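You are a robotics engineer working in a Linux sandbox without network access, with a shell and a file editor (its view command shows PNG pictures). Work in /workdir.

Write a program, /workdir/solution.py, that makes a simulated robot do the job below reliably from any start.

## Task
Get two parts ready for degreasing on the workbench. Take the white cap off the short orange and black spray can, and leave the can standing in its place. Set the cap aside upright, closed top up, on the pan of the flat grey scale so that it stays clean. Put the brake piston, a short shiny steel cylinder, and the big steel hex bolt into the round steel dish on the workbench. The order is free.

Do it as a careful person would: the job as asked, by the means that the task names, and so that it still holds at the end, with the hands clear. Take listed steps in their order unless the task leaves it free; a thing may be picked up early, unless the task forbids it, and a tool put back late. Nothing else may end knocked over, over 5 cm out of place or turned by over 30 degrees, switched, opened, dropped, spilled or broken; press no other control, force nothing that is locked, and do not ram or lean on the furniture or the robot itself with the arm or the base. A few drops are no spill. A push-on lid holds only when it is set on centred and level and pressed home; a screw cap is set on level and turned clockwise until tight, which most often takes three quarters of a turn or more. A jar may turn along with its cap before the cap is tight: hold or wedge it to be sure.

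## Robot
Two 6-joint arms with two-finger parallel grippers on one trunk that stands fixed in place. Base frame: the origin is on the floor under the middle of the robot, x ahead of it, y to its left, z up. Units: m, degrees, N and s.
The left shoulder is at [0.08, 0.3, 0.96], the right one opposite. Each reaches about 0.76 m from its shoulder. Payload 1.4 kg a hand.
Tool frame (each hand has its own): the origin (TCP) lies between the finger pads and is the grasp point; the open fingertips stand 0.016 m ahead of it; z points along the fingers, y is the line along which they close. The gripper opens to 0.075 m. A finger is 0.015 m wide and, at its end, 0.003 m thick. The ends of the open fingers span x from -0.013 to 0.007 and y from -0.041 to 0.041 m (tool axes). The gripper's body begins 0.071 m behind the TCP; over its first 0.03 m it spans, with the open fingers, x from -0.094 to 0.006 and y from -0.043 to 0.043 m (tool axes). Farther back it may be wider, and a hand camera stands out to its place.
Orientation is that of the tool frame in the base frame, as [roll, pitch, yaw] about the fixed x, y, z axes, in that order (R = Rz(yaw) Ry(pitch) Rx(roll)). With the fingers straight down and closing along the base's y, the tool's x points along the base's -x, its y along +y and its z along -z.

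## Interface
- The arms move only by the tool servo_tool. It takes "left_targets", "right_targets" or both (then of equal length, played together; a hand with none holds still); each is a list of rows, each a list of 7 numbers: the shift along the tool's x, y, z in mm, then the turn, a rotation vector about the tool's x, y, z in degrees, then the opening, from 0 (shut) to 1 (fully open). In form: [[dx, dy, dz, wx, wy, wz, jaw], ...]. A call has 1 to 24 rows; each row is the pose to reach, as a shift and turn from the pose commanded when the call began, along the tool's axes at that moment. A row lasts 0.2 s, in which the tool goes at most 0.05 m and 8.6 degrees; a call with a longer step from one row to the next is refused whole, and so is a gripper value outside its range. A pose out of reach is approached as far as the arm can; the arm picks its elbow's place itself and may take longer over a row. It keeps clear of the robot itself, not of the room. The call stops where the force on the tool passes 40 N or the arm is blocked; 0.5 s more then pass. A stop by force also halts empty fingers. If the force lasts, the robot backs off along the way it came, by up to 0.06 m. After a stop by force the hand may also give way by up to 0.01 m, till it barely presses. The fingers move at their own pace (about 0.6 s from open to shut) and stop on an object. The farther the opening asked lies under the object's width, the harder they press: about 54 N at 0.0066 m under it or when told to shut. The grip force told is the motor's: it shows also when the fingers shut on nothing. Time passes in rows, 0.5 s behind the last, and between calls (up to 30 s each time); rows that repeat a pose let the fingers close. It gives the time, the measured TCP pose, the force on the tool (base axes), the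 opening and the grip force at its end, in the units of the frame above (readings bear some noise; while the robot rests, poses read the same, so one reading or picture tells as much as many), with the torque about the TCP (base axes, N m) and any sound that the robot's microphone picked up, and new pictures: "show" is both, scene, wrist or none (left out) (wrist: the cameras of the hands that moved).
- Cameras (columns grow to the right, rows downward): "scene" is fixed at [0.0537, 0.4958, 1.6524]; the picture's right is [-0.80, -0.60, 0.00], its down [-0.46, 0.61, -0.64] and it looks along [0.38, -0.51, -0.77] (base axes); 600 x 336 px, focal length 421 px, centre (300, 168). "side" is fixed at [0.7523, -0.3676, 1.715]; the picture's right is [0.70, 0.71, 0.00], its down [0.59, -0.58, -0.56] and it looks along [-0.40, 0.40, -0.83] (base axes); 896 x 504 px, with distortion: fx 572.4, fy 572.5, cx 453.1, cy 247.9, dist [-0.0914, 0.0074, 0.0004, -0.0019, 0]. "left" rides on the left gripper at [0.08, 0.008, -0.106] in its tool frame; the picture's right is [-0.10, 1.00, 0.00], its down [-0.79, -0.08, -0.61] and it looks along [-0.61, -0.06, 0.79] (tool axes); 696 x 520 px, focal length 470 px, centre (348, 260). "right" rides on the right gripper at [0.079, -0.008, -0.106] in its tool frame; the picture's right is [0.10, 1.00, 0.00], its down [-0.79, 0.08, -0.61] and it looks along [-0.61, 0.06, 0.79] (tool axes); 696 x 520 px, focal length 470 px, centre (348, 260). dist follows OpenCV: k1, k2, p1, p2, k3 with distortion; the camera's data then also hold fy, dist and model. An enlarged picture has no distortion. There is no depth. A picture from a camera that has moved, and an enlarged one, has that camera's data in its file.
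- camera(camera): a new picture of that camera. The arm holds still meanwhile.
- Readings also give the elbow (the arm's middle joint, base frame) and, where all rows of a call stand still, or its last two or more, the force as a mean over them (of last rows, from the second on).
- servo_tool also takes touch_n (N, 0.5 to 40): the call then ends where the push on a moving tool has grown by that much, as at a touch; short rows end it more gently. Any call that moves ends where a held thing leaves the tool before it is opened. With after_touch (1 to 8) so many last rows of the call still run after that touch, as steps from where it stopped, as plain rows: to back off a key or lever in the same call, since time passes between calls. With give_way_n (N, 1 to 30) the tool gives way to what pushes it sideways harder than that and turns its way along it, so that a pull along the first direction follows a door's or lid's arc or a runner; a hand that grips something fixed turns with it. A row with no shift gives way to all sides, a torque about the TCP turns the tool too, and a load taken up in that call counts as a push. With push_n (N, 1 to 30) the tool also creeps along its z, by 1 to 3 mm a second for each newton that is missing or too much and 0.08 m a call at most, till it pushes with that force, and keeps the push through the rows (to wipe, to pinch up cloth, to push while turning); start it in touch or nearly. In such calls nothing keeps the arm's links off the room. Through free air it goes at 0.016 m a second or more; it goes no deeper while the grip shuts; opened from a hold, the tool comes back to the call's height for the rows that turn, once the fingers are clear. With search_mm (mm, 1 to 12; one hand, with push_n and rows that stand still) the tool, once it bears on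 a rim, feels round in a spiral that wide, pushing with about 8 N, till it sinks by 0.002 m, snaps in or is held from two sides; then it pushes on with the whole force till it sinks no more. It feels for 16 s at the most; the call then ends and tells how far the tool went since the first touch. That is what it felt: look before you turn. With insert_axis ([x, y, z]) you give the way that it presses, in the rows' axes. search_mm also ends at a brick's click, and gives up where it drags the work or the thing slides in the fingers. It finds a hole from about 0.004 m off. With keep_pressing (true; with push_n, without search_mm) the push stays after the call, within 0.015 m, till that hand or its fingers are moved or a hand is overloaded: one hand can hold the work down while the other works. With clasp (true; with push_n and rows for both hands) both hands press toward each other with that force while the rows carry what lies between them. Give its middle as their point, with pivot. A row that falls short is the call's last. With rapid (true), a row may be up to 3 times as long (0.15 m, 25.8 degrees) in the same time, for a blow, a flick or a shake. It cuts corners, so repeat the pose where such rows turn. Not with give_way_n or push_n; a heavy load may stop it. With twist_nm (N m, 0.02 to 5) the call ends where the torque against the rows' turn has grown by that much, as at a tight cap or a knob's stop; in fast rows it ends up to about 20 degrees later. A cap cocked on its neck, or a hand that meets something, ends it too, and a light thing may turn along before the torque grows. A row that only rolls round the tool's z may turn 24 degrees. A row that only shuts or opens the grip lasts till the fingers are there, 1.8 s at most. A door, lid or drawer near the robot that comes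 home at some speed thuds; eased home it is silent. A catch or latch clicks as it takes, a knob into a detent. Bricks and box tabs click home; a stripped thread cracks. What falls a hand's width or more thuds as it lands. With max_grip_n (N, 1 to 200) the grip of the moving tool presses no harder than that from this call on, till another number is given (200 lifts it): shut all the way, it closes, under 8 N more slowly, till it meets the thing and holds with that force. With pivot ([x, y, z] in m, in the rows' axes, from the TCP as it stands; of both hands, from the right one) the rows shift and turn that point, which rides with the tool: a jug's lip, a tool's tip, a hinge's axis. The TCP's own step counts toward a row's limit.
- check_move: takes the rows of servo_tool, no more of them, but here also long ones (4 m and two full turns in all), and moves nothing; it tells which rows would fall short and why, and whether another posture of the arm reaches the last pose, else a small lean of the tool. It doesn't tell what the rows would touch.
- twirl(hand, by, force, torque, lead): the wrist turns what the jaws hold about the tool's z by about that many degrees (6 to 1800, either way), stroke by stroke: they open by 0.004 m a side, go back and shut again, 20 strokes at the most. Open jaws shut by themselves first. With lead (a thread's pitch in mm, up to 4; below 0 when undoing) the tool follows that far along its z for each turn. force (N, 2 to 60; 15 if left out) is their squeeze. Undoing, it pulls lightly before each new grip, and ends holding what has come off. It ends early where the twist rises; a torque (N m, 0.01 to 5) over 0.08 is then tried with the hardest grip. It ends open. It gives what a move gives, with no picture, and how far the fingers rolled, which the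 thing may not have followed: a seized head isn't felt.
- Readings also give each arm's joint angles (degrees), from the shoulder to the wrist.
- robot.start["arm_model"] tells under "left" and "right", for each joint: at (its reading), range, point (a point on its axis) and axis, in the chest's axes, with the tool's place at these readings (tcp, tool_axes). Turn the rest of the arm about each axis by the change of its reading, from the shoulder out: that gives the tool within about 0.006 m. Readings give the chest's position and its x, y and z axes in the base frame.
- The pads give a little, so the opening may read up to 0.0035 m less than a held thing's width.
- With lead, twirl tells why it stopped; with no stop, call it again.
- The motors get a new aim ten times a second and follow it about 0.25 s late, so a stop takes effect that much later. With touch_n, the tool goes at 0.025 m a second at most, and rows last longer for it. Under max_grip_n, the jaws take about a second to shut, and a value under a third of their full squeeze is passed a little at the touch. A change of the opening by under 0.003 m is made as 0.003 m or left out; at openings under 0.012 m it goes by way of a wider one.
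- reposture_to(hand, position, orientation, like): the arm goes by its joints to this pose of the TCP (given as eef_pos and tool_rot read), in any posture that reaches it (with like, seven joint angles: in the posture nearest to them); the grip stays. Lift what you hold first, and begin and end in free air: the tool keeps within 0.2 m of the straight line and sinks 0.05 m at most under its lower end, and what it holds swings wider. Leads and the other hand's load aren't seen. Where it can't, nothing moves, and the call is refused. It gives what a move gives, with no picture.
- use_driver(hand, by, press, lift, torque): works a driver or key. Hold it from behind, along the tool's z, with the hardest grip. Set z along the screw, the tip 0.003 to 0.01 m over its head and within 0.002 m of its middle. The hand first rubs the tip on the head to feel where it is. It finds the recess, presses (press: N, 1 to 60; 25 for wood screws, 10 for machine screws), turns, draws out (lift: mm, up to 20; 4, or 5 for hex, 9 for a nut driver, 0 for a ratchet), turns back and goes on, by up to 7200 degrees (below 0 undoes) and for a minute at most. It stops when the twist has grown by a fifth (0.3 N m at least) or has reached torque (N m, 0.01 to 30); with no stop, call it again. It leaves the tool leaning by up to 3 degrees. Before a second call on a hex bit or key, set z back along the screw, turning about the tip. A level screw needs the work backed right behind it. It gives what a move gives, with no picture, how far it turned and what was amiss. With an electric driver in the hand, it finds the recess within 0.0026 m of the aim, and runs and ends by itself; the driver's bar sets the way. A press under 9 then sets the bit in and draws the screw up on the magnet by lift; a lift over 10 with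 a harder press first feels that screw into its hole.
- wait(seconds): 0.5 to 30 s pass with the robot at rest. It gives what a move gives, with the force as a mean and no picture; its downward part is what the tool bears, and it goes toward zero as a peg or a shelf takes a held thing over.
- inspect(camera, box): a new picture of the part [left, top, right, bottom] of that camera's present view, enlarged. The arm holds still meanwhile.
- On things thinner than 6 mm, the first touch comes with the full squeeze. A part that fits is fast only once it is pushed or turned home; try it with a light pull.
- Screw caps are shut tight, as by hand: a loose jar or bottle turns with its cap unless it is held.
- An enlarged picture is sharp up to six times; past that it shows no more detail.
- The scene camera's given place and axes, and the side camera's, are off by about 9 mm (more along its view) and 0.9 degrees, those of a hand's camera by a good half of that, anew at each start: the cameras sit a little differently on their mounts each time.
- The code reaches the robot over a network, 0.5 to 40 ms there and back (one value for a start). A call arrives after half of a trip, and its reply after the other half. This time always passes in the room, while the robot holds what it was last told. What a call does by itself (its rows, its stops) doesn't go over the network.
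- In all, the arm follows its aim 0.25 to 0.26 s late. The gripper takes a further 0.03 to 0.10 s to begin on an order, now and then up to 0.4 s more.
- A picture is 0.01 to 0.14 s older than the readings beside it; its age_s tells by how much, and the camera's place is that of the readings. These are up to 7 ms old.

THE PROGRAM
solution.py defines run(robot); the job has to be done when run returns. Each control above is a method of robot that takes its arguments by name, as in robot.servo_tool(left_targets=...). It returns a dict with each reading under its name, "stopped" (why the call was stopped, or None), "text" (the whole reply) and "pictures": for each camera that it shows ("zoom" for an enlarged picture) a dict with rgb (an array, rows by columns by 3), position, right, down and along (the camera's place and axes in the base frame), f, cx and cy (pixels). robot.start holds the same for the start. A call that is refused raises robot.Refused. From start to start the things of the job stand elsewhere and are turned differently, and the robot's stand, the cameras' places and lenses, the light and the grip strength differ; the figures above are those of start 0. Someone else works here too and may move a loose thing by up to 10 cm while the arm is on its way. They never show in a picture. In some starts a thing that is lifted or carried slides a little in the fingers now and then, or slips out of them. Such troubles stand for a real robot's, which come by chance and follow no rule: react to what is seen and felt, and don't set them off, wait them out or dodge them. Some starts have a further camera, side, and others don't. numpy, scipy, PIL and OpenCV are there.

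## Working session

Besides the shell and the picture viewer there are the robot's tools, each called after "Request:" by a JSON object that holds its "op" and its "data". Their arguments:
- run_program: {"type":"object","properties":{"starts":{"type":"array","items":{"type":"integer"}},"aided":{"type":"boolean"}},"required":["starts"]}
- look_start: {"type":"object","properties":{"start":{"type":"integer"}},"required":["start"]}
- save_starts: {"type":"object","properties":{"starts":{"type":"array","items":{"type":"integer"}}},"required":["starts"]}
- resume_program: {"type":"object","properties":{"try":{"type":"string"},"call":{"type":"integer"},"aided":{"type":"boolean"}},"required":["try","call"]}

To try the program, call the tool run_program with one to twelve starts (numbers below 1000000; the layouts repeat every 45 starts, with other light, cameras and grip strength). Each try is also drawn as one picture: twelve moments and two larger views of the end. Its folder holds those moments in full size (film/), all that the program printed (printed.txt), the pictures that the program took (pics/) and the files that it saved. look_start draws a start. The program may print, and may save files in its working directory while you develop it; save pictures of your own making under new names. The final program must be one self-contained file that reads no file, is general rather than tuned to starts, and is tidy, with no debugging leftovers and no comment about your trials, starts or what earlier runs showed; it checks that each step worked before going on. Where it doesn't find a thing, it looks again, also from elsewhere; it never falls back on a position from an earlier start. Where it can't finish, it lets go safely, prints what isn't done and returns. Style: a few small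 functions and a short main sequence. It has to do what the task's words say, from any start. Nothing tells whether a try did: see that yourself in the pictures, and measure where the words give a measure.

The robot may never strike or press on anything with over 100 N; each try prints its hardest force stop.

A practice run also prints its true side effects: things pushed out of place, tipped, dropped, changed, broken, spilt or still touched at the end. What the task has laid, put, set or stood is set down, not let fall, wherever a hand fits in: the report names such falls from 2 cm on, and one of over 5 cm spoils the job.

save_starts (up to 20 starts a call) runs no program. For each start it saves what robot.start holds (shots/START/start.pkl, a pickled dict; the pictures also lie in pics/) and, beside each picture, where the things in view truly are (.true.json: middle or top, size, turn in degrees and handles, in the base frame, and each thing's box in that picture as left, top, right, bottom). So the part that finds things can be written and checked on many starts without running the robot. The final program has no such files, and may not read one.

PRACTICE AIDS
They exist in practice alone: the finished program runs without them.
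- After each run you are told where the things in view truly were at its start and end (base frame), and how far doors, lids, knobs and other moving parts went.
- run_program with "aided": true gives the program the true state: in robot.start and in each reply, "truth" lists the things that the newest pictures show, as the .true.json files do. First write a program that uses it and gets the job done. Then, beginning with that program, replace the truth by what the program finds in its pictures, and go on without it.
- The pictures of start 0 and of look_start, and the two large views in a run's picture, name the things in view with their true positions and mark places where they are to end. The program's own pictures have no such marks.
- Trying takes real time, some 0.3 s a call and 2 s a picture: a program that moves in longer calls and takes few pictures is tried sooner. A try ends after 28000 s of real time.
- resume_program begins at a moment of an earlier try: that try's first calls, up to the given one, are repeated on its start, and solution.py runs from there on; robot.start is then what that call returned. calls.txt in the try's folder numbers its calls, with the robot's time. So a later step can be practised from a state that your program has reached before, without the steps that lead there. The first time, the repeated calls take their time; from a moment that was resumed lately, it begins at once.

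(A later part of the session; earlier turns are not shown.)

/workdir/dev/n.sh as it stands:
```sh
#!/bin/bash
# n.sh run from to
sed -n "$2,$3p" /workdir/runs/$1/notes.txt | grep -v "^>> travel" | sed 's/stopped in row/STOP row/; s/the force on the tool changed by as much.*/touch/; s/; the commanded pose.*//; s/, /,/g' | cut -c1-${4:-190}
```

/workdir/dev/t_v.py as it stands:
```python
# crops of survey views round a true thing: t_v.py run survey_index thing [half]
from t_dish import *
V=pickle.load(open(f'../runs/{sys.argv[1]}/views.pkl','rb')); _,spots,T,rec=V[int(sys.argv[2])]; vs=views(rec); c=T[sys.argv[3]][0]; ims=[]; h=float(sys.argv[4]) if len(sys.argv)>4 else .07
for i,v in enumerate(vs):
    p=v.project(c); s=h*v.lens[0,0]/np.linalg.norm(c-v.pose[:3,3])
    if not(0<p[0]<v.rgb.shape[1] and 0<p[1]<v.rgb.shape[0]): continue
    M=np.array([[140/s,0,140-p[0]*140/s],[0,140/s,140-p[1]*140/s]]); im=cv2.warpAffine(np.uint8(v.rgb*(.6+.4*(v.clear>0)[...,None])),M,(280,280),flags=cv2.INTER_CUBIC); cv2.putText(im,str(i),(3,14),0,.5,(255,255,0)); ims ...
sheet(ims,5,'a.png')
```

```bash
cd /workdir/dev; ./n.sh 032_start27 60 70 210;  ./n.sh 032_start27 118 127 210; ./n.sh 032_start50 206 213 200; python t_v.py 032_start27 0 bolt; cp a.png b.png; grep -n "refine (cap" ../runs/032_start{50,27}/notes.txt | cut -c1-170
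```

```text
   #43 78.9 r 1 r [-6.4,-1.2,0.6,0.1,-0.4,-0.5,0.9]  -> (0.4011 -0.1489 0.9418) F (-2.8 -2.5 -1.8) w 0.064  
refine (piston (0.6213 [0.3995,-0.1452,0.85,0.0]) moved [-1.2,1.2,0.0,0.0] sight 1.5405) [45 0.0s]
   #46 80.9 r 4 r [5.0,3.6,52.1,0.1,0.3,0.1,0.9]  -> (0.4088 -0.1366 0.8949) F (-2.5 -0.8 0.8) w 0.064  
   #47 81.6 r 1 r [5.6,-0.2,3.1,0.2,1.0,0.9,0.9]  -> (0.4062 -0.1395 0.89) F (2.2 1.0 1.5) w 0.064  
   #48 82.8 r 3 r [3.5,0.1,19.1,-0.0,-0.1,-0.0,0.9]  -> (0.4073 -0.1384 0.8705) F (-0.4 -1.0 1.2) w 0.064  
   #49 84.4 r 2 r [0.0,0.0,0.0,0.0,0.0,0.0,0.0] {'max_grip_n': 200} -> (0.4075 -0.1387 0.8705) F (1.5 0.6 2.2) w 0.033  
   #50 86.0 r 5 r [-12.1,-1.7,-53.2,-0.0,0.0,0.0,0.0]  -> (0.4029 -0.1415 0.9132) F (2.4 0.8 -1.7) w 0.0 STOP row 5 (right hand): the held thing left the tool
      TRUE piston [0.396,-0.131,0.865] yaw 12.0 tilt 0
!! TROUBLE in fetch the right hand was stopped: STOP row 5 (right hand): the held thing left the tool
   #51 87.0 l 2 r [0.0,0.0,0.0,0.0,0.0,0.0,1.0]  -> (0.2194 0.3284 1.0389) F (0.6 -0.1 0.7) w 0.075  
   #52 88.3 r 4 r [-12.6,-1.1,-48.4,-0.0,0.0,0.0,0.0]  -> (0.4022 -0.1425 0.957) F (3.9 1.0 -1.3) w 0.0  
refine (piston (0.6168 [0.388,-0.1377,0.85,0.0]) moved [-1.2,-1.1,0.0,0.0] sight 1.5466) [92 0.0s]
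   #93 162.7 r 4 r [-0.6,2.7,53.2,-0.2,-0.6,-0.7,0.8]  -> (0.3997 -0.1304 0.8947) F (2.9 1.9 1.4) w 0.064  
   #94 163.5 r 1 r [5.8,1.5,2.7,-0.2,0.6,0.2,0.8]  -> (0.3946 -0.1329 0.8877) F (1.2 0.9 0.6) w 0.064  
   #95 164.6 r 3 r [1.9,0.2,17.3,-0.1,-0.2,0.1,0.8]  -> (0.3976 -0.1309 0.8726) F (-0.6 -0.9 1.9) w 0.064  
   #96 165.9 r 2 r [0.0,0.0,0.0,0.0,0.0,0.0,0.0] {'max_grip_n': 200} -> (0.3975 -0.1304 0.8726) F (0.1 0.6 1.4) w 0.033  
   #97 168.0 r 5 r [-13.9,-1.8,-52.6,-0.0,0.0,0.0,0.0]  -> (0.3924 -0.134 0.9169) F (-0.6 0.1 -0.6) w 0.0 STOP row 5 (right hand): the held thing left the tool
      TRUE piston [0.403,-0.133,0.865] yaw 11.0 tilt 0
!! TROUBLE in fetch the right hand was stopped: STOP row 5 (right hand): the held thing left the tool
   #98 168.9 l 2 r [0.0,0.0,0.0,0.0,0.0,0.0,1.0]  -> (0.2261 0.3302 1.0375) F (0.2 0.4 -0.4) w 0.075  
   #99 170.3 r 4 r [-14.7,-1.5,-47.7,-0.0,0.0,-0.0,0.0]  -> (0.3918 -0.135 0.96) F (2.9 1.9 -1.2) w 0.0  
   #146 191.2 l 1 r [3.0,-1.5,0.6,0.0,0.3,-0.1,0.0]  -> (0.4653 0.2508 0.9175) F (1.8 1.7 5.8) w 0.0639  
   #147 191.9 l 1 r [3.2,-1.3,0.6,0.2,1.0,-0.1,0.0]  -> (0.4653 0.2506 0.9174) F (1.8 3.3 4.8) w 0.0639  
   #148 193.1 l 2 r [0.0,0.0,0.0,0.0,0.0,0.0,1.0]  -> (0.462 0.2514 0.911) F (-0.7 0.4 2.4) w 0.075  
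      TRUE cap [0.465,0.255,0.906] yaw -111.0 tilt 0
   #149 195.2 l 8 r [-53.2,6.4,-27.0,-0.0,-0.0,0.0,1.0]  -> (0.4617 0.2499 0.9583) F (0.5 0.0 -3.9) w 0.075  
refine (cap (0.0609 [0.4685,0.2367,0.883,0.0]) moved [-2.2,-0.3,0.0,0.0] sight 0.725) [151 0.0s]
search (cap 2 (0.0 [0.4487,0.2269,0.883,0.0])) [151 0.0s]
!! TROUBLE in deliver the cap is no longer in sight
../runs/032_start50/notes.txt:211:refine (cap (0.0609 [0.4685, 0.2367, 0.883, 0.0]) moved [-2.2, -0.3, 0.0, 0.0] sight 0.725) [151 0.0s]
../runs/032_start27/notes.txt:280:refine (cap (0.3541 [0.4496, 0.2148, 0.883, 0.0]) moved [-10.8, 13.0, 0.0, 0.0] sight 0.575) [212 0.0s]
```

View /workdir/dev/b.png

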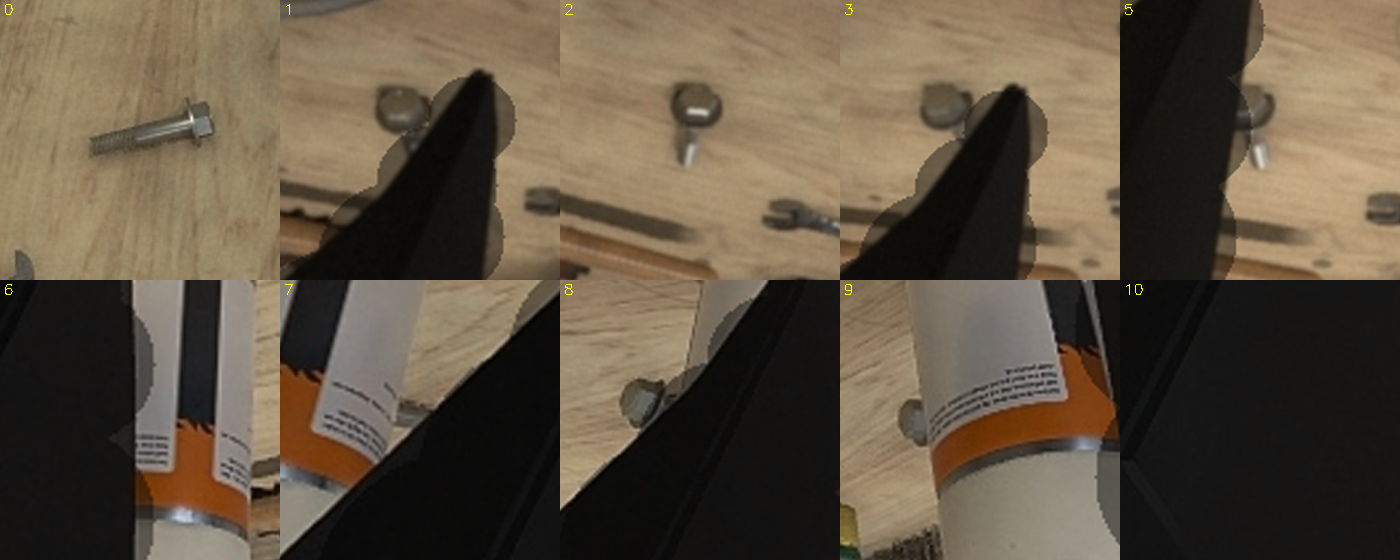

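```bash
cd /workdir/dev; ls; wc -l src/*; cat src/e_shop.py
```

```text
a.png
b.png
base.py
c1.png
c2.png
c3.png
c4.png
cache
carve.npy
carve.py
common.py
cur.py
data.py
e1.py
e2.py
e3.py
e4.py
e5.py
ed.py
fitmodel.py
fixedcams.pkl
herr.pkl
herr.py
herr.txt
kin.py
map.npy
mk.sh
mkmap.py
n.sh
o1.txt
o2.txt
old
p0.txt
p1.txt
reg.py
replay.py
sh.py
show.py
sm.py
snap.py
src
t17.py
t20.py
t_b.py
t_b2.py
t_b3.py
t_b4.py
t_b5.py
t_b6.py
t_b7.py
t_cal.py
t_col.py
t_crop.py
t_dish.py
t_dish2.py
t_false.py
t_fing.py
t_fit.py
t_joint.py
t_lay.py
t_list.py
t_m.py
t_mem.py
t_mem2.py
t_mount.py
t_opt.py
t_over.py
t_over2.py
t_ph.py
t_plan.py
t_search.py
t_show.py
t_stiff.py
t_tips.py
t_v.py
t_wood.py
tips.py
twohand.py
x1.py
x_base.py
  148 src/a_geom.py
  137 src/b_view.py
  155 src/c_find.py
  216 src/d_arm.py
  163 src/e_shop.py
  353 src/f_job.py
   27 src/x_skew.py
    9 src/y_snap.py
   81 src/z_dev.py
 1289 total


# ---------------------------------------------------------------- the bench

PARK = (0.16, -10, 1.04, -10, 25)
TOUR = [(0.27, 20, 1.02, 20, 10), (0.28, 45, 1.04, 50, 15), (0.30, 35, 1.06, 10, 20), (0.30, 0, 1.06, 25, 20),
        (0.22, 25, 1.04, 25, 25)]


def places_round(centre, reach, z=BENCH):
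    offsets = grid(*[np.arange(-reach, reach, 0.003)] * 2)
    offsets = offsets[np.linalg.norm(offsets, axis=1) < reach]
    return np.c_[centre[:2] + offsets, np.full(len(offsets), z)]


class Workshop:
    """Both arms, the cameras, and where the things on the bench were last seen."""

    def __init__(self, robot):
        readings = dict(robot.start)
        self.left, self.right = self.arms = Arm(robot, readings, "left", 1), Arm(robot, readings, "right", -1)
        self.eyes, self.spots = Eyes(robot, self.arms), {}
        self.placed = {}                # the heights at which things have been set down
        self.missed = {}                # the spots at which a close look found nothing

    def spot(self, name):
        if name not in self.spots:
            raise Trouble(f"the {name} is not to be found")
        return self.spots[name]

    def stands_at(self, name, height):
        return name in self.spots and np.isclose(self.spots[name][2], BENCH + height)

    def arm_for(self, name):
        return self.left if name == "cap" else self.right

    def drums(self, names):
        return [drum for name, spot in self.spots.items() if name in names for drum in SHAPES[name].drums(spot)]

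    def room(self, arm, poses, opening=None, touching=()):
        """Least distance of the arm from the things, the bench and the other arm.

        `touching` names the things that the hand is after; its fingers and load may then meet the bench.
        """
        balls, other = arm.balls(poses, opening), self.left if arm is self.right else self.right
        gaps = np.minimum(drum_gaps(balls, self.drums(set(SHAPES) - set(touching))), ball_gaps(balls, other.balls()))
        heights = (balls[..., 2] - balls[..., 3] - BENCH)[..., 2 * len(FINGER) + len(arm.load) if touching else 0:]
        return np.minimum(gaps.min(-1), heights.min(-1))

    def margins(self, arm, poses, opening, *touching):
        """How roomy and how easy to reach a series of poses is."""
        poses = np.array(poses)
        return [self.room(arm, poses, opening, touching).min(0) / 0.02, arm.slack(poses).min(0) / 0.04]

    def travel(self, arm, goal, within=0.006):
        """Take the arm to the goal by a short way that keeps clear of everything known."""
        start, wanted = arm.pose(), 0.025 if len(arm.load) else 0.04

        def vias(up, back, goal_up, goal_back):
            angles = np.radians([arm.bearing(start[:3, 3]), arm.bearing(goal[:3, 3])])
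            return np.array([shift(-b * np.cos(angle), -b * np.sin(angle), u) @ end
                             for end, angle, u, b in zip((start, goal), angles, (up, goal_up), (back, goal_back))])

        def path(first, second):
            return np.concatenate([arm.swing(start, first, 6), arm.swing(first, second, 14), arm.swing(second, goal, 6)], -3)

        def cost(*values):
            poses = path(*vias(*values))
            lengths = 0.003 + np.linalg.norm(np.gradient(poses[..., :3, 3], axis=-2), axis=-1)
            squeeze = 3 * np.maximum(1 - self.room(arm, poses) / wanted, 0)
            return (lengths * (1 + squeeze ** 3)).sum(-1) + 100 * np.maximum(-arm.slack(vias(*values)), 0).sum(0)

        tightest = min(wanted, *self.room(arm, np.array([start, goal]))) - 0.002
        if self.room(arm, arm.way(start, goal, 30)).min() > tightest:
            return arm.reach(goal, within=within)
        stops = vias(*minimise(cost, *[(0, 0.16), (0, 0.22)] * 2, count=160))
        if self.room(arm, path(*stops)).min() < min(0.008, tightest - 0.003):
            raise Trouble(f"there is no clear way for the {arm.name} hand")
        arm.reach(*stops, goal, within=within)

    def park(self, arm):
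        if apart(arm.pose()[:3, 3], arm.polar(*PARK)[:3, 3]) > 0.02:
            self.travel(arm, arm.polar(*PARK), within=0.02)

    def tour(self, arm):
        """The hand's pictures of the bench from a few sides, never quite the same; they also calibrate the arm."""
        shots, stray = [], np.array([0, 6, 0, 15, 5]) * bool(self.spots)
        for pose in (arm.polar(*values + RANDOM.uniform(-stray, stray)) for values in TOUR):
            if self.room(arm, pose) > 0.03:
                self.travel(arm, pose, within=0.02)
                shots.append(arm.shot())
        self.park(arm)
        if not self.eyes.samples[arm]:
            arm.mount = camera_mount([shot[0] for shot in shots], arm.mount)
        for shot in shots:
            self.eyes.register(arm, shot)
        return [(arm, shot) for shot in shots]

    def haunts(self, name):
        """The sets of places where a thing may be, the likeliest first."""
        if name == "cap":
            if "can" in self.spots:
                yield places_round(self.spots["can"], 0.01, BENCH + CAP_SEAT)
            if "scale" in self.spots:
                yield places_round(self.spots["scale"], 0.08, BENCH + PAN_HEIGHT)
        if name in ("piston", "bolt") and "dish" in self.spots:
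            yield places_round(self.spots["dish"], 0.046, BENCH + DISH_FLOOR)
        bench = places_round(np.array([0.4, 0.0]), 0.6)
        reach = np.min([apart(bench, arm.base) for arm in ([self.arm_for(name)] if name in HOLDERS else self.arms)], 0)
        bench = bench[(bench[:, 0] > 0.27) & (reach < 0.8) & (apart(bench, self.missed.pop(name, np.zeros(2))) > 0.02)]
        yield bench[drum_gaps(np.c_[bench, 0 * bench[:, 0]], self.drums({"can", "tall can", "scale", "dish"})) > 0]

    def find(self, name, views):
        """Search the thing's haunts; on the bench, or where it was set down, a fair match will do."""
        shape = SHAPES[name]
        for places in self.haunts(name):
            score, spot = shape.search(views, places)
            needed = shape.fair if spot[2] in (BENCH, self.placed.get(name)) else shape.good
            if score > (needed if name in HOLDERS else shape.good / 2):
                self.spots[name] = spot
                return

    def survey(self):
        """Find all the things afresh."""
        for arm in self.arms:
            self.park(arm)
        whole = self.eyes.whole()
        shots = self.tour(self.left) + self.tour(self.right)
        views = [self.eyes.view(whole)] + [arm.view(*shot) for arm, shot in shots[::-1]]
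        self.spots = {}
        for name in SHAPES:
            self.find(name, views)
            for view in views:
                view.hide_drums(self.drums({name}))

    def look(self, name, arm=None, reach=0.13):
        """Look at a thing again, unless it is hidden, and follow it if it was moved."""
        shape, before, views = SHAPES[name], self.spot(name), []
        if arm:
            shot = arm.shot()
            self.eyes.register(arm, shot)
            views.append(arm.view(*shot))
        views.append(self.eyes.close_up(before[:3]))
        for view in views:
            view.hide_drums(self.drums(set(SHAPES) - {name}))
        if shape.sight(views, before) < 0.3:
            return before
        score, spot = shape.refine(views, before, reach=0.012)
        if score < 0.7 * shape.fair:
            score, spot = shape.search(views, places_round(before, reach, before[2]))
            if score < shape.fair and name not in HOLDERS:
                return before
            if score < shape.fair:
                self.missed[name] = before
                raise Trouble(f"the {name} is no longer in sight")
        self.spots[name] = spot
        return spot

    def glance(self):
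        """Check where the things stand that a passing arm could hit."""
        for name in ("can", "dish", "scale"):
            if name in self.spots:
                self.look(name)
```

```bash
cd /workdir/dev; cat src/f_job.py
```

```text
# ---------------------------------------------------------------- picking up and setting down

LOADS = {"piston": chains(([0, 0, 15, 19], [0, 0, 15, 19], 1)), "bolt": chains(([-26, 0, 8, 9], [26, 0, 8, 9], 5)),
         "cap": np.c_[arc(0.024, 0.02, 8, 360)[:, :3], np.full(8, 0.014)]}
RESTING = (-80, 80), (-0.04, 0.04), (-0.04, 0.04)


def grip_for(name, spot, heading, tilt, spare):
    """Pose for gripping the thing, its width in that grip, the opening before it, and how well the grip suits.

    `spare` runs from 0 for a tight opening to 1 for an ample one. A bolt is taken by its shank,
    which turns into line as the fingers shut, or else by its ends.
    """
    if name == "bolt":
        skew = abs((heading - np.degrees(spot[3]) + 90) % 180 - 90)
        by_ends = skew > 72
        along = np.multiply.outer(np.where(by_ends, 0, 0.004), [np.cos(spot[3]), np.sin(spot[3]), 0])
        pose = aim(spot[:3] + along + [0, 0, 0.008], heading, tilt) @ shift(0, 0, -0.01)
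        width, more = np.where(by_ends, 0.06, 0.01), 0.026 + spare * (0.004 + skew / 1500)
        suits = np.where(by_ends, 0.35 - (90 - skew) / 30, 1.05 - skew / 55)
    else:
        height, width = (0.021, 0.034) if name == "piston" else (0.031, 0.066)
        pose, more, suits = aim(spot[:3] + [0, 0, height], heading, tilt), 0.014 + 0.016 * spare, np.ones_like(tilt)
    return pose, width * np.ones_like(tilt), opening_for(width, more), suits


def opening_for(width, more=0.014):
    return np.minimum(width + more, FULL_OPENING)


def rest_pose(arm, floor, height, tilt, swing, x, y):
    """Pose that rests a load, held at that height above its foot, x and y from a point on a floor."""
    return aim(floor + np.stack(np.broadcast_arrays(x, y, height), -1), arm.bearing(floor) + swing, tilt)


def floor_for(shop, name):
    return shop.spot(HOLDERS[name])[:3] + [0, 0, FLOORS[HOLDERS[name]]]


def rest_margins(shop, name, width, *values):
    """The cap goes to the middle of the pan; the piston leaves the middle of the dish to the bolt."""
    arm, floor, opening = shop.arm_for(name), floor_for(shop, name), opening_for(width)
    pose = rest_pose(arm, floor, *values)
    poses, off = np.array([pose, raised(pose, 0.02), raised(pose, 0.045)]), apart(pose[..., :3, 3], floor)
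    room, slack = shop.margins(arm, poses, opening, name, *["dish"] * (name != "cap"))
    if name == "cap":
        return [2 * room, slack, 1 - off / 0.08]
    wall = drum_gaps(arm.balls(poses, opening), DISH_WALL + np.r_[floor[:2], BENCH, BENCH, 0, 0]).min((0, -1))
    return [1.5 * room + 0.3, wall / 0.013 + 0.3, slack,
            np.minimum(off / 0.03, (0.044 - off) / 0.01) if name == "piston" else (0.04 - off) / 0.02]


def pick_margins(shop, name, heading, tilt, spare, moved=np.eye(4)):
    pose, _, opening, suits = grip_for(name, shop.spot(name), heading, tilt, spare)
    way_in = [moved @ raised(pose, 0.03 * part, 0.045 * part) for part in (0, 0.5, 1)]
    return [suits, 1 - tilt / 200, 0.4 + 0.6 * spare, *shop.margins(shop.arm_for(name), way_in, opening, name)]


def plan_pick(shop, name):
    """A grip (heading, tilt, spare) from which the thing can be set where it belongs, and its least margin."""
    arm, spot = shop.arm_for(name), shop.spot(name)

    def margins(heading, tilt, spare, *where):
        pose, width, *_ = grip_for(name, spot, heading, tilt, spare)
        resting = rest_margins(shop, name, width, pose[..., 2, 3] - spot[2], tilt, *where)
        return pick_margins(shop, name, heading, tilt, spare) + resting

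    values, least = plan(margins, arm.bearing(spot) + np.array([-100, 100]), (0, 56), (0, 1), *RESTING, count=5000)
    return values[:3], least


def plan_drag(shop, name):
    """Poses of the shut fingers that drag the thing to where it can be gripped, and their least margin."""
    arm, spot = shop.arm_for(name), shop.spot(name)
    behind, ahead = 0.012 if name == "bolt" else SHAPES[name].bulk[0, 4] + 0.008, arm.bearing(spot) + np.array([-80, 80])

    def along(direction, length):
        return shift(length * np.cos(np.radians(direction)), length * np.sin(np.radians(direction)), 0)

    def poses(direction, length, *hand):
        on = along(direction, behind) @ aim(spot[:3] + [0, 0, 0.009], *hand) @ shift(0, 0, -0.016)
        return raised(on, 0.025, 0.045), on, along(direction, -length - 0.005) @ on

    def margins(direction, length, heading, tilt, roll, *grip):
        return [1 - tilt / 160, *shop.margins(arm, poses(direction, length, heading, tilt, roll), 0.0, name),
                *pick_margins(shop, name, *grip, along(direction, -length))]

    values, least = plan(margins, ahead, (0.03, 0.08), ahead, (20, 75), (-100, 100), ahead, (10, 54), (0, 1), count=6000)
    return poses(*values[:5]), least


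def drag(shop, name, above, on, end):
    arm, spot = shop.arm_for(name), shop.spots[name]
    arm.grip(0.0)
    shop.travel(arm, above)
    if apart(shop.look(name, arm), spot) < 0.008:
        arm.reach(raised(on, 0.018), pace=0.5, within=0.004)
        arm.lower(on)
        arm.move(end @ np.linalg.inv(on) @ arm.pose(), pace=0.2)
        arm.reach(raised(arm.pose(), 0.04, 0.04), pace=0.5)
        shop.spots[name] = spot + np.r_[end[:3, 3] - on[:3, 3], 0]
        shop.look(name, arm)


def approach(shop, name):
    """Bring the open fingers over the thing, wherever it is by then; returns the pose for gripping it."""
    arm = shop.arm_for(name)
    for _ in range(6):
        shop.glance()
        before, (grip, least) = shop.spot(name), plan_pick(shop, name)
        if least < 0.15:
            poses, better = plan_drag(shop, name)
            if better > max(least + 0.1, 0):
                drag(shop, name, *poses)
                continue
        if least < -0.15:
            break
        pose, _, opening, _ = grip_for(name, before, *grip)
        arm.grip(opening)
        shop.travel(arm, raised(pose, 0.03, 0.045))
        now = shop.look(name, arm)
        if apart(now, before) < 0.01 and np.cos(now[3] - before[3]) > 0.97:
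            return grip_for(name, now, *grip)[0]
    raise Trouble(f"the {name} cannot be gripped where it lies")


def take(shop, name, pose):
    """Note that the thing now rides in the hand, which gripped it in this pose."""
    arm, floor = shop.arm_for(name), shop.spots.pop(name)[2]
    heading = np.arctan2(pose[1, 1], pose[0, 1]) + np.pi / 2 * (arm.width() < 0.04)
    foot = shift(*place(pose, np.array([[0, 0, 0.01 * (name == "bolt")]]))[0, :2], floor) @ turn(2, heading)
    arm.load = np.c_[place(np.linalg.solve(pose, foot), LOADS[name][:, :3]), LOADS[name][:, 3]]
    arm.cargo, arm.grasp = name, (pose[2, 3] - floor, np.degrees(np.arccos(-pose[2, 2])))


def pick_up(shop, name):
    arm, pose = shop.arm_for(name), approach(shop, name)
    arm.reach(raised(pose, 0.012, 0.008), pace=0.5, within=(0.005, 0.002, 0.005))
    arm.lower(raised(pose, -0.003) if name == "bolt" else raised(pose, 0.002))
    arm.grip(0.0, max_grip_n=45 if name == "cap" else 200)
    if not arm.holds():
        raise Trouble(f"the fingers shut beside the {name}")
    take(shop, name, arm.pose())
    arm.reach(raised(arm.pose(), 0.045, 0.01), pace=0.5, within=0.012)


def set_down(arm, pose):
    """Lower the load to the pose, let go of it and lift the hand clear."""
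    arm.lower(pose)
    if not arm.holds():
        raise Trouble("the load has left the fingers")
    arm.load = NO_LOAD
    arm.grip(opening_for(arm.width()))
    arm.reach(raised(arm.pose(), 0.06), pace=0.3, within=0.012)


def deliver(shop, name):
    """Carry the load to its holder, wherever that is by then, and set it down there."""
    arm, holder = shop.arm_for(name), HOLDERS[name]
    shop.glance()
    for _ in range(4):
        floor = floor_for(shop, name)
        where, least = plan(lambda *where: rest_margins(shop, name, arm.width(), *arm.grasp, *where), *RESTING)
        if least < -0.3:
            break
        shop.travel(arm, raised(rest_pose(arm, floor, *arm.grasp, *where), 0.045))
        if apart(shop.look(holder, arm), floor) < 0.01:
            floor = floor_for(shop, name)
            pose = rest_pose(arm, floor, *arm.grasp, *where)
            arm.reach(raised(pose, 0.015), pace=0.5, within=0.004)
            if apart(shop.look(holder), floor) < 0.015:
                set_down(arm, pose)
                shop.spots[name], shop.placed[name] = np.r_[pose[:2, 3], floor[2], 0], floor[2]
                return shop.look(name, arm, reach=0.025)
            arm.reach(raised(pose, 0.045), pace=0.5)
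    raise Trouble(f"the {holder} is out of reach")


def put_away(shop, arm):
    """Set the load down on a free patch of the bench, among the things that stand on it."""
    corners = np.array([spot[:2] for name, spot in shop.spots.items() if name not in HOLDERS])
    floor, grasp = np.r_[corners.min(0), BENCH], (arm.grasp[0], min(arm.grasp[1], 54))

    def margins(*where):
        pose = rest_pose(arm, floor, *grasp, *where)
        return shop.margins(arm, [pose, raised(pose, 0.045)], opening_for(arm.width()), "bench")

    where, _ = plan(margins, (-90, 90), (0, 0.08), (0, np.ptp(corners[:, 1])))
    pose = rest_pose(arm, floor, *grasp, *where)
    shop.travel(arm, raised(pose, 0.045))
    set_down(arm, pose)


# ---------------------------------------------------------------- the cap

def round_can(can, heading, tilt, height=CAP_SEAT + 0.032):
    """Pose for gripping the can, or the cap on it, from the side."""
    return aim(can[:3] + np.multiply.outer(height, [0, 0, 1]), heading, tilt) @ shift(0, 0, -0.005)


def backed(pose, part, rise=0.0):
    """A pose on the way out from a grip round the can: back, up, and with the fingers dipping."""
    return raised(pose, rise * part, 0.07 * part) @ turn(1, 5 * rise * part)


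def spun(pose, angle):
    """The pose turned about the vertical through it."""
    centre = shift(*np.moveaxis(pose[..., :3, 3], -1, 0))
    return centre @ turn(2, np.radians(angle)) @ np.linalg.inv(centre) @ pose


def inward(can, length):
    """Shift of the can toward the robot's middle."""
    return shift(*np.moveaxis(np.multiply.outer(-length, can[:2] / np.hypot(*can[:2])), -1, 0), 0)


def plan_pull(shop):
    """Grips on the can and the cap, the rise of the way to the first, and how far the can is drawn in between."""
    left, right, can = shop.left, shop.right, shop.spot("can")
    column, foot = [(*can[:2], BENCH, BENCH + 0.24, -1, 0.033)], np.r_[can[:3], 0.034]

    def margins(heading, tilt, height, cap_heading, cap_tilt, rise, draw):
        hold, pull = round_can(can, heading, tilt, height), round_can(can, cap_heading, cap_tilt)
        holding, drawn = right.balls(hold, 0.066), inward(can, draw)
        between = ball_gaps(left.balls(np.array([pull, spun(pull, 6)]), FULL_OPENING), holding).min((0, -1))
        palm = drum_gaps(holding[..., 2 * len(FINGER):, :], column).min(-1)
        free = drum_gaps(foot + drawn[..., 3] * [1, 1, 0, 0], shop.drums(set(SHAPES) - {"can", "cap"}))
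        holds = [drawn @ hold, *(backed(hold, part, rise) for part in (0, 0.15, 0.3, 0.5, 0.75, 1))]
        pulls = drawn @ np.array([pull, backed(pull, 1), raised(pull, 0.06)])
        return [between / 0.012 + 0.2, palm / 0.01 + 0.2, free / 0.01 + 0.5, 1 - draw / 0.12,
                *shop.margins(right, holds, FULL_OPENING, "can", "cap"),
                *shop.margins(left, pulls, FULL_OPENING, "can", "cap")]

    values, least = plan(margins, right.bearing(can) + np.array([-10, 65]), (70, 92), (0.07, 0.102),
                         left.bearing(can) + np.array([-65, -15]), (50, 66), (0.01, 0.07), (0, 0.08), count=4000)
    if least < 0:
        raise Trouble("the hands cannot both get at the can")
    return values[:3], values[3:5], values[5], inward(can, values[6])


def close_in(shop, arm, grip, rise=0.0):
    """Bring the open fingers round the can in steps, each after a look with that hand."""
    can = shop.spots["can"]
    shop.travel(arm, backed(round_can(can, *grip), 1, rise))
    for part in (0.65, 0.3, 0.0, 0.0):
        score, can = CAPPED_CAN.refine([arm.view(*arm.shot())], can, reach=0.012, rise=0.008)
        if score < 0.3:
            raise Trouble("the can has been moved")
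        arm.reach(backed(round_can(can, *grip), part, rise), pace=0.3, within=(0.003, 0.001, 0.003))


def back_out(arm, rise=0.0):
    """Open the fingers and draw them off the can, in short steps while they are close to it."""
    start = arm.pose()
    arm.grip(FULL_OPENING)
    for part in (0.1, 0.2, 0.3, 0.45, 1):
        arm.move(backed(start, part, rise), pace=0.25)


def work_off(shop):
    """Draw the gripped cap up while turning it to and fro, until it comes away from the can."""
    left, right = shop.arms
    gripped, gap = left.pose(), left.pose()[2, 3] - right.pose()[2, 3]
    for angle in (12, -12) * 4:
        left.move(spun(raised(left.pose(), 0.025), angle), pace=0.25)
        if not left.holds():
            break
        if left.pose()[2, 3] - right.pose()[2, 3] > gap + 0.022:
            take(shop, "cap", gripped)
            return left.reach(raised(gripped, 0.06, 0.04), pace=0.3, within=0.012)
    raise Trouble("the cap does not come off")


def uncap(shop):
    """Hold the can with the right hand while the left takes its cap to the scale; leave the can in its place."""
    left, right = shop.arms
    shop.glance()
    hold, pull, rise, drawn = plan_pull(shop)
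    can, held = shop.spots["can"], None
    right.grip(FULL_OPENING)
    try:
        close_in(shop, right, hold, rise)
        if right.grip(0.0, max_grip_n=200) < 0.06:
            raise Trouble("the fingers shut beside the can")
        held, shop.spots["can"] = right.pose(), np.r_[place(drawn, can[None, :3])[0], 0]
        right.reach(drawn @ held, pace=0.25, within=0.004)
        close_in(shop, left, pull)
        left.grip(0.0, max_grip_n=45)
        work_off(shop)
        deliver(shop, "cap")
    finally:
        if not len(left.load) and apart(left.pose()[:3, 3], shop.spots["can"]) < 0.05:
            back_out(left)
        if held is not None:
            right.reach(held, pace=0.25, within=0.004)
            right.lower(raised(held, 0.001))
        shop.spots["can"] = can
        back_out(right, rise)


# ---------------------------------------------------------------- the job

def undone(shop):
    return [name for name, holder in HOLDERS.items() if not shop.stands_at(name, FLOORS[holder])]


def fetch(shop, name):
    for arm in shop.arms:
        if arm is not shop.arm_for(name) or name == "cap":
            shop.park(arm)
    if shop.stands_at(name, CAP_SEAT):
        uncap(shop)
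    else:
        pick_up(shop, name)
        deliver(shop, name)


def withdraw(shop):
    """Set down whatever is still held, if possible where it belongs, and open the hands clear of the things."""
    for arm in shop.arms:
        if len(arm.load) and arm.holds():
            with suppress(Trouble):
                deliver(shop, arm.cargo)
        if len(arm.load) and arm.holds():
            put_away(shop, arm)
        arm.load = NO_LOAD
        if arm.pose()[2, 3] < BENCH + 0.08:
            arm.move(raised(arm.pose(), 0.05), pace=0.5)
        arm.grip(FULL_OPENING)


def run(robot):
    shop, tries = Workshop(robot), dict.fromkeys(HOLDERS, 0)
    for arm in shop.arms:
        arm.move(raised(arm.pose(), 0.05))
        arm.move(aim(arm.pose()[:3, 3] + [0, 0, 0.04], 0, 15), arm.polar(*PARK))
    for rounds_left in range(8, -1, -1):
        try:
            withdraw(shop)
            shop.survey()
            if not undone(shop) or not rounds_left:
                break
            for name in sorted(undone(shop), key=lambda name: tries[name] // 2):
                tries[name] += 1
                fetch(shop, name)
        except (Trouble, robot.Refused) as trouble:
            print(f"Starting over: {trouble}"[:80])
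    for name in undone(shop):
        print(f"Not done: the {name} has not been put {'on' if name == 'cap' else 'into'} the {HOLDERS[name]}.")
    if "can" not in shop.spots:
        print("Not done: the can is not seen standing.")
```

```bash
cd /workdir/dev; cat src/a_geom.py src/b_view.py
```

```text
"""Spray cap onto the scale; brake piston and hex bolt into the steel dish.

The hands are calibrated against the scene camera by the grain of the bench top.
Things are found by matching their shapes in several views, and are looked at
again before every grip and set-down. Poses are 4 x 4 matrices in the base frame.
A spot is a thing's (x, y, z of its foot, yaw). Lengths are metres.
"""
from contextlib import suppress
from functools import cached_property
from operator import itemgetter

import cv2
import numpy as np
from scipy.optimize import least_squares
from scipy.spatial.transform import Rotation

BENCH = 0.85
CAP_SEAT, PAN_HEIGHT, DISH_FLOOR = 0.13, 0.033, 0.014
HOLDERS = {"piston": "dish", "bolt": "dish", "cap": "scale"}
FLOORS = {"dish": DISH_FLOOR, "scale": PAN_HEIGHT}
FULL_OPENING = 0.075
UPPER_ARM, FOREARM = 0.264, 0.2522
JOINT_LOW = np.radians([-140, -85, -30, -72, -86, -116])
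JOINT_HIGH = np.radians([140, 115, 158, 100, 86, 116])
RANDOM = np.random.default_rng(0)


class Trouble(Exception):
    """A step did not work; the hands withdraw and the bench is looked over again."""


# ---------------------------------------------------------------- geometry

def grid(*axes):
    return np.stack(np.meshgrid(*axes, indexing="ij"), -1).reshape(-1, len(axes))


def apart(a, b):
    """Level distance between points."""
    return np.linalg.norm(a[..., :2] - b[..., :2], axis=-1)


def shift(x, y, z):
    pose = np.tile(np.eye(4), np.broadcast(x, y, z).shape + (1, 1))
    pose[..., 0, 3], pose[..., 1, 3], pose[..., 2, 3] = x, y, z
    return pose


def turn(axis, angle):
    i, j = (axis + 1) % 3, (axis + 2) % 3
    pose = np.tile(np.eye(4), np.shape(angle) + (1, 1))
    pose[..., i, i] = pose[..., j, j] = np.cos(angle)
    pose[..., j, i], pose[..., i, j] = np.sin(angle), -np.sin(angle)
    return pose


def frame(position, rotation):
    pose = shift(*position)
    pose[:3, :3] = rotation.as_matrix()
    return pose


def twist(six):
    return frame(six[:3], Rotation.from_rotvec(six[3:]))


def place(pose, points):
    """Points given in the axes of one pose, or of many, in the base frame."""
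    return points @ np.swapaxes(pose[..., :3, :3], -1, -2) + pose[..., None, :3, 3]


def aim(point, heading, tilt, roll=0.0):
    """Tool pose with the fingers `tilt` degrees up from straight down."""
    return (shift(*np.moveaxis(point, -1, 0)) @ turn(2, np.radians(heading))
            @ turn(1, np.radians(180 - tilt)) @ turn(2, np.radians(roll)))


def raised(pose, up, back=0.0):
    """The pose moved up, and back along its fingers."""
    return shift(0, 0, up) @ pose @ shift(0, 0, -back)


def links(base, q):
    """Elbow, wrist and tool poses at the joint angles q."""
    q = np.moveaxis(q, -1, 0)
    shoulder = shift(*base) @ turn(2, q[0]) @ shift(0.02, 0, 0) @ turn(1, q[1])
    elbow = shoulder @ shift(0, 0, UPPER_ARM) @ turn(1, q[2])
    wrist = elbow @ shift(0, 0, FOREARM) @ turn(1, q[3])
    flange = wrist @ shift(0, 0, 0.074) @ turn(0, q[4]) @ turn(2, q[5])
    return elbow, wrist, flange @ shift(0.044, 0, 0.1663)


def joints(base, tool):
    """Joint angles for tool poses, and the reach that is left to spare."""
    x, y, z = np.moveaxis((tool @ shift(-0.044, 0, -0.1663))[..., :3, 3] - base, -1, 0)
    yaw = np.arctan2(y, x)
    m = turn(2, -yaw) @ tool
    pitch = np.arctan2(m[..., 0, 2], m[..., 2, 2]) % (2 * np.pi)
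    out, up = np.hypot(x, y) - 0.02 - 0.074 * np.sin(pitch), z - 0.074 * np.cos(pitch)
    cosine = (out ** 2 + up ** 2 - UPPER_ARM ** 2 - FOREARM ** 2) / (2 * UPPER_ARM * FOREARM)
    bend = np.arccos(np.clip(cosine, -1, 1))
    lean = np.arctan2(out, up) - np.arctan2(FOREARM * np.sin(bend), UPPER_ARM + FOREARM * np.cos(bend))
    q = [yaw, lean, bend, pitch - lean - bend, np.arcsin(np.clip(-m[..., 1, 2], -1, 1)),
         np.arctan2(m[..., 1, 0], m[..., 1, 1])]
    return np.stack(q, -1), UPPER_ARM + FOREARM - np.hypot(out, up)


def ball_gaps(balls, others):
    """For each ball (x, y, z, radius), the gap to the nearest of the others."""
    a, b = np.float32(balls), np.float32(others)
    squares = ((a[..., :3] ** 2).sum(-1)[..., None] + (b[..., :3] ** 2).sum(-1)[..., None, :]
               - 2 * a[..., :3] @ np.swapaxes(b[..., :3], -1, -2))
    return (np.sqrt(abs(squares)) - b[..., None, :, 3]).min(-1) - a[..., 3]


def drum_gaps(balls, drums):
    """For each ball, the gap to the nearest upright drum (x, y, bottom, top, bore, radius)."""
    x, y, z, size = np.float32(np.moveaxis(balls, -1, 0))
    gaps = np.ones_like(x)
    for centre_x, centre_y, _, top, bore, radius in drums:
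        off = np.hypot(x - centre_x, y - centre_y)
        out, up = np.maximum(off - radius, bore - off), z - top
        gaps = np.minimum(gaps, np.where((out > 0) & (up > 0), np.hypot(out, up), np.maximum(out, up)) - size)
    return gaps


def minimise(cost, *ranges, count):
    """The values within the ranges that cost least, bred from random ones; cost takes an array for each."""
    low, high = np.transpose(ranges)
    trials = RANDOM.uniform(low, high, (count, len(ranges)))
    costs = np.concatenate([cost(*some.T) for some in np.array_split(trials, 1 + count // 100)])
    for spread in np.geomspace(0.1, 0.005, 16):
        best = np.argsort(costs)[:3 + count // 60]
        parent, first, second = trials[RANDOM.choice(best, (3, 5 * len(best)))]
        noise = RANDOM.normal(0, spread, parent.shape) * (high - low)
        offspring = np.clip(parent + (first - second) / 2 + noise, low, high)
        trials, costs = np.r_[trials[best], offspring], np.r_[costs[best], cost(*offspring.T)]
    return trials[costs.argmin()]


def plan(margins, *ranges, count=2400):
    """Values that make all the margins good (1 is ample, 0 is none), and the least margin."""
    def cost(*values):
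        short = np.maximum(1 - np.array(margins(*values)), 0)
        return (short ** 2 + 10 * np.maximum(short - 0.8, 0)).sum(0)

    values = minimise(cost, *ranges, count=count)
    return values, min(margins(*values))


# ---------------------------------------------------------------- pictures

MAP_CORNER, MAP_CELL, MAP_SIZE = np.array([0.25, -0.6]), 0.001, (650, 1200)
FAR = 255


def blur(image, sigma):
    return cv2.GaussianBlur(image, (0, 0), sigma)


def packed(values):
    """Values from -1 to 1 as bytes, to save memory."""
    return np.int8(127 * values)


def camera_pose(picture):
    axes = np.transpose([picture["right"], picture["down"], picture["along"]])
    return frame(picture["position"], Rotation.from_matrix(axes))


def lens_of(picture):
    return np.array([[picture["f"], 0, picture["cx"] - 0.5], [0, picture["f"], picture["cy"] - 0.5], [0, 0, 1]])


def on_bench(pose, rays):
    """Where rays, given in the axes of a camera at this pose, meet the bench."""
    rays = rays @ pose[:3, :3].T
    return pose[:3, 3] + rays * (BENCH - pose[2, 3]) / np.minimum(rays[:, 2:], -1e-6)


class View:
    """A picture, the pose of its camera, and how many centimetres, measured level, each pixel's sight is clear."""

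    def __init__(self, picture, pose):
        self.rgb, self.lens, self.pose = picture["rgb"], lens_of(picture), pose
        self.clear = np.pad(np.full(np.subtract(self.rgb.shape[:2], 2), FAR, np.uint8), 1)

    def rays(self, points):
        return (points - self.pose[:3, 3]) @ self.pose[:3, :3]

    def project(self, points):
        seen = self.rays(points) @ self.lens.T
        return seen[..., :2] / np.maximum(seen[..., 2:], 1e-3)

    def pixels(self, seen):
        """Flat indices of projected points; those outside fall on the border."""
        row, column = (np.clip(seen[..., 1 - k] + 0.5, 0, self.clear.shape[k] - 1).astype(int) for k in (0, 1))
        return row * self.clear.shape[1] + column

    def distance(self, points):
        return 100 * apart(points, self.pose[:3, 3])

    def hide_balls(self, balls):
        for centre, depth, radius in zip(self.project(balls[:, :3]), self.rays(balls[:, :3])[:, 2], balls[:, 3]):
            if depth > 1.5 * radius:
                cv2.circle(self.clear, tuple(centre.astype(int)), int(radius * self.lens[0, 0] / depth), 0, -1)
        return self

    def hide_drums(self, drums):
        for x, y, bottom, top, _, radius in drums:
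            angle, z = grid(np.arange(24) * np.pi / 12, [bottom, top]).T
            rims = np.c_[x + radius * np.cos(angle), y + radius * np.sin(angle), z]
            rims = rims[self.rays(rims)[:, 2] > 0.01]
            if len(rims):
                outline = cv2.convexHull(np.int32(self.project(rims)))
                distance = self.distance(np.array([x, y])) + 70 * radius
                self.clear = np.minimum(self.clear, cv2.fillConvexPoly(self.clear.copy(), outline, distance))
        return self

    @cached_property
    def edges(self):
        """Broad and sharp edge directions, each as the cosine and sine of twice the angle."""
        glow, fields = np.float32(0.1 * self.rgb.mean() + 2), []
        for sigma, faint, rivals in ((1.3, 0.012, 1), (0.9, 0.02, 7)):
            xx = xy = yy = 0
            for channel in cv2.split(self.rgb):
                gx, gy = (cv2.Sobel(blur(np.log(channel + glow), sigma), -1, dx, 1 - dx, scale=1 / 8) for dx in (1, 0))
                xx, xy, yy = xx + gx * gx, xy + gx * gy, yy + gy * gy
            strength = cv2.dilate(blur(xx + yy, sigma), np.ones((rivals, rivals))) + 3 * faint ** 2
            fields.append([packed(blur(part, sigma) / strength) for part in (yy - xx, -2 * xy)])
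        return fields

    @cached_property
    def colours(self):
        """How well each pixel answers to a few descriptions; wood is like the bench top near it."""
        tone = cv2.transform(np.log(blur(self.rgb, 1) + np.float32(4)), np.array([[10, -10, 0], [6, 0, -6], [0, 2, 0]]))
        few = tone[::8, ::8].copy()
        woody = (abs(few[..., 0] - 1.7) < 1.5) & (abs(few[..., 1] - 3) < 2) & (few[..., 2] > 6.6)
        usual = np.median(few[woody] if woody.any() else few[0], 0)
        weight = np.exp(-np.sum((few - usual) ** 2, -1) / 2)
        nearby = blur((few - usual) * weight[..., None], 6) / (blur(weight, 6)[..., None] + 0.01)
        tone -= usual
        wood = np.exp(-sum((tone[..., k] - cv2.resize(nearby[..., k], self.clear.shape[::-1])) ** 2 for k in range(3)))
        redness, warmth, light = np.moveaxis(tone, -1, 0)
        maps = {"wood": wood, "odd": 1 - wood, "orange": np.minimum(redness, warmth) - 1, "green": -redness - 1,
                "dark": -2 * light, "pale": np.minimum(light + 1.5, 1.5 - warmth)}
        return {name: packed(np.clip(values, 0, 1)) for name, values in maps.items()}

    def grain(self):
        """Map of the bench's fine pattern at unit contrast, zero off the wood; columns run along x."""
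        cells = np.c_[np.eye(3, 2) * MAP_CELL, np.r_[MAP_CORNER, BENCH] - self.pose[:3, 3]]
        warp = self.lens @ self.pose[:3, :3].T @ cells
        top = np.float32(cv2.warpPerspective(self.rgb, warp, MAP_SIZE, flags=cv2.WARP_INVERSE_MAP | cv2.INTER_LINEAR))
        rows, columns = np.ogrid[:MAP_SIZE[1], :MAP_SIZE[0]]
        top[warp[2, 0] * columns + warp[2, 1] * rows + warp[2, 2] <= 0] = 0
        red, green, blue = np.log(np.moveaxis(blur(top, 1.5), 2, 0) + 4)
        wood = (abs(red - green - 0.17) < 0.22) & (abs(green - blue - 0.33) < 0.28) & (green > 3.5)
        light = np.log(top.mean(2) + 8)
        band = blur(light, 1) - blur(light, 4)
        return band / np.sqrt(blur(band ** 2, 6) + 1e-5) * cv2.erode(np.uint8(wood), np.ones((5, 5)))


def map_points(cells):
    return np.c_[MAP_CORNER + MAP_CELL * cells, np.full(len(cells), BENCH)]


def match_grain(view, reference, reach, half=20):
    """Bench points as the view has them, and where the reference map has them."""
    pattern, eye = view.grain(), view.pose[:3, 3]
    cells = grid(*(range(half, size - half, 24) for size in MAP_SIZE))
    pairs = []
    for u, v in cells[np.linalg.norm(map_points(cells) - eye, axis=1) < 3 * (eye[2] - BENCH)]:
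        patch = pattern[v - half:v + half + 1, u - half:u + half + 1]
        if (patch != 0).mean() < 0.75:
            continue
        left, top = max(0, u - half - reach), max(0, v - half - reach)
        window = reference[top:v + half + reach + 1, left:u + half + reach + 1]
        _, best, _, (du, dv) = cv2.minMaxLoc(cv2.matchTemplate(window, patch, cv2.TM_CCORR))
        if best > 0.2 * patch.size:
            pairs.append([[u, v], [left + half + du, top + half + dv]])
    pairs = np.float32(pairs).reshape(-1, 2, 2)
    if len(pairs) >= 8:
        agree = cv2.findHomography(pairs[:, 0], pairs[:, 1], cv2.RANSAC, 2.5, maxIters=4000)[1]
        pairs = pairs[agree.ravel() > 0]
    return map_points(pairs[:, 0]), map_points(pairs[:, 1])
```

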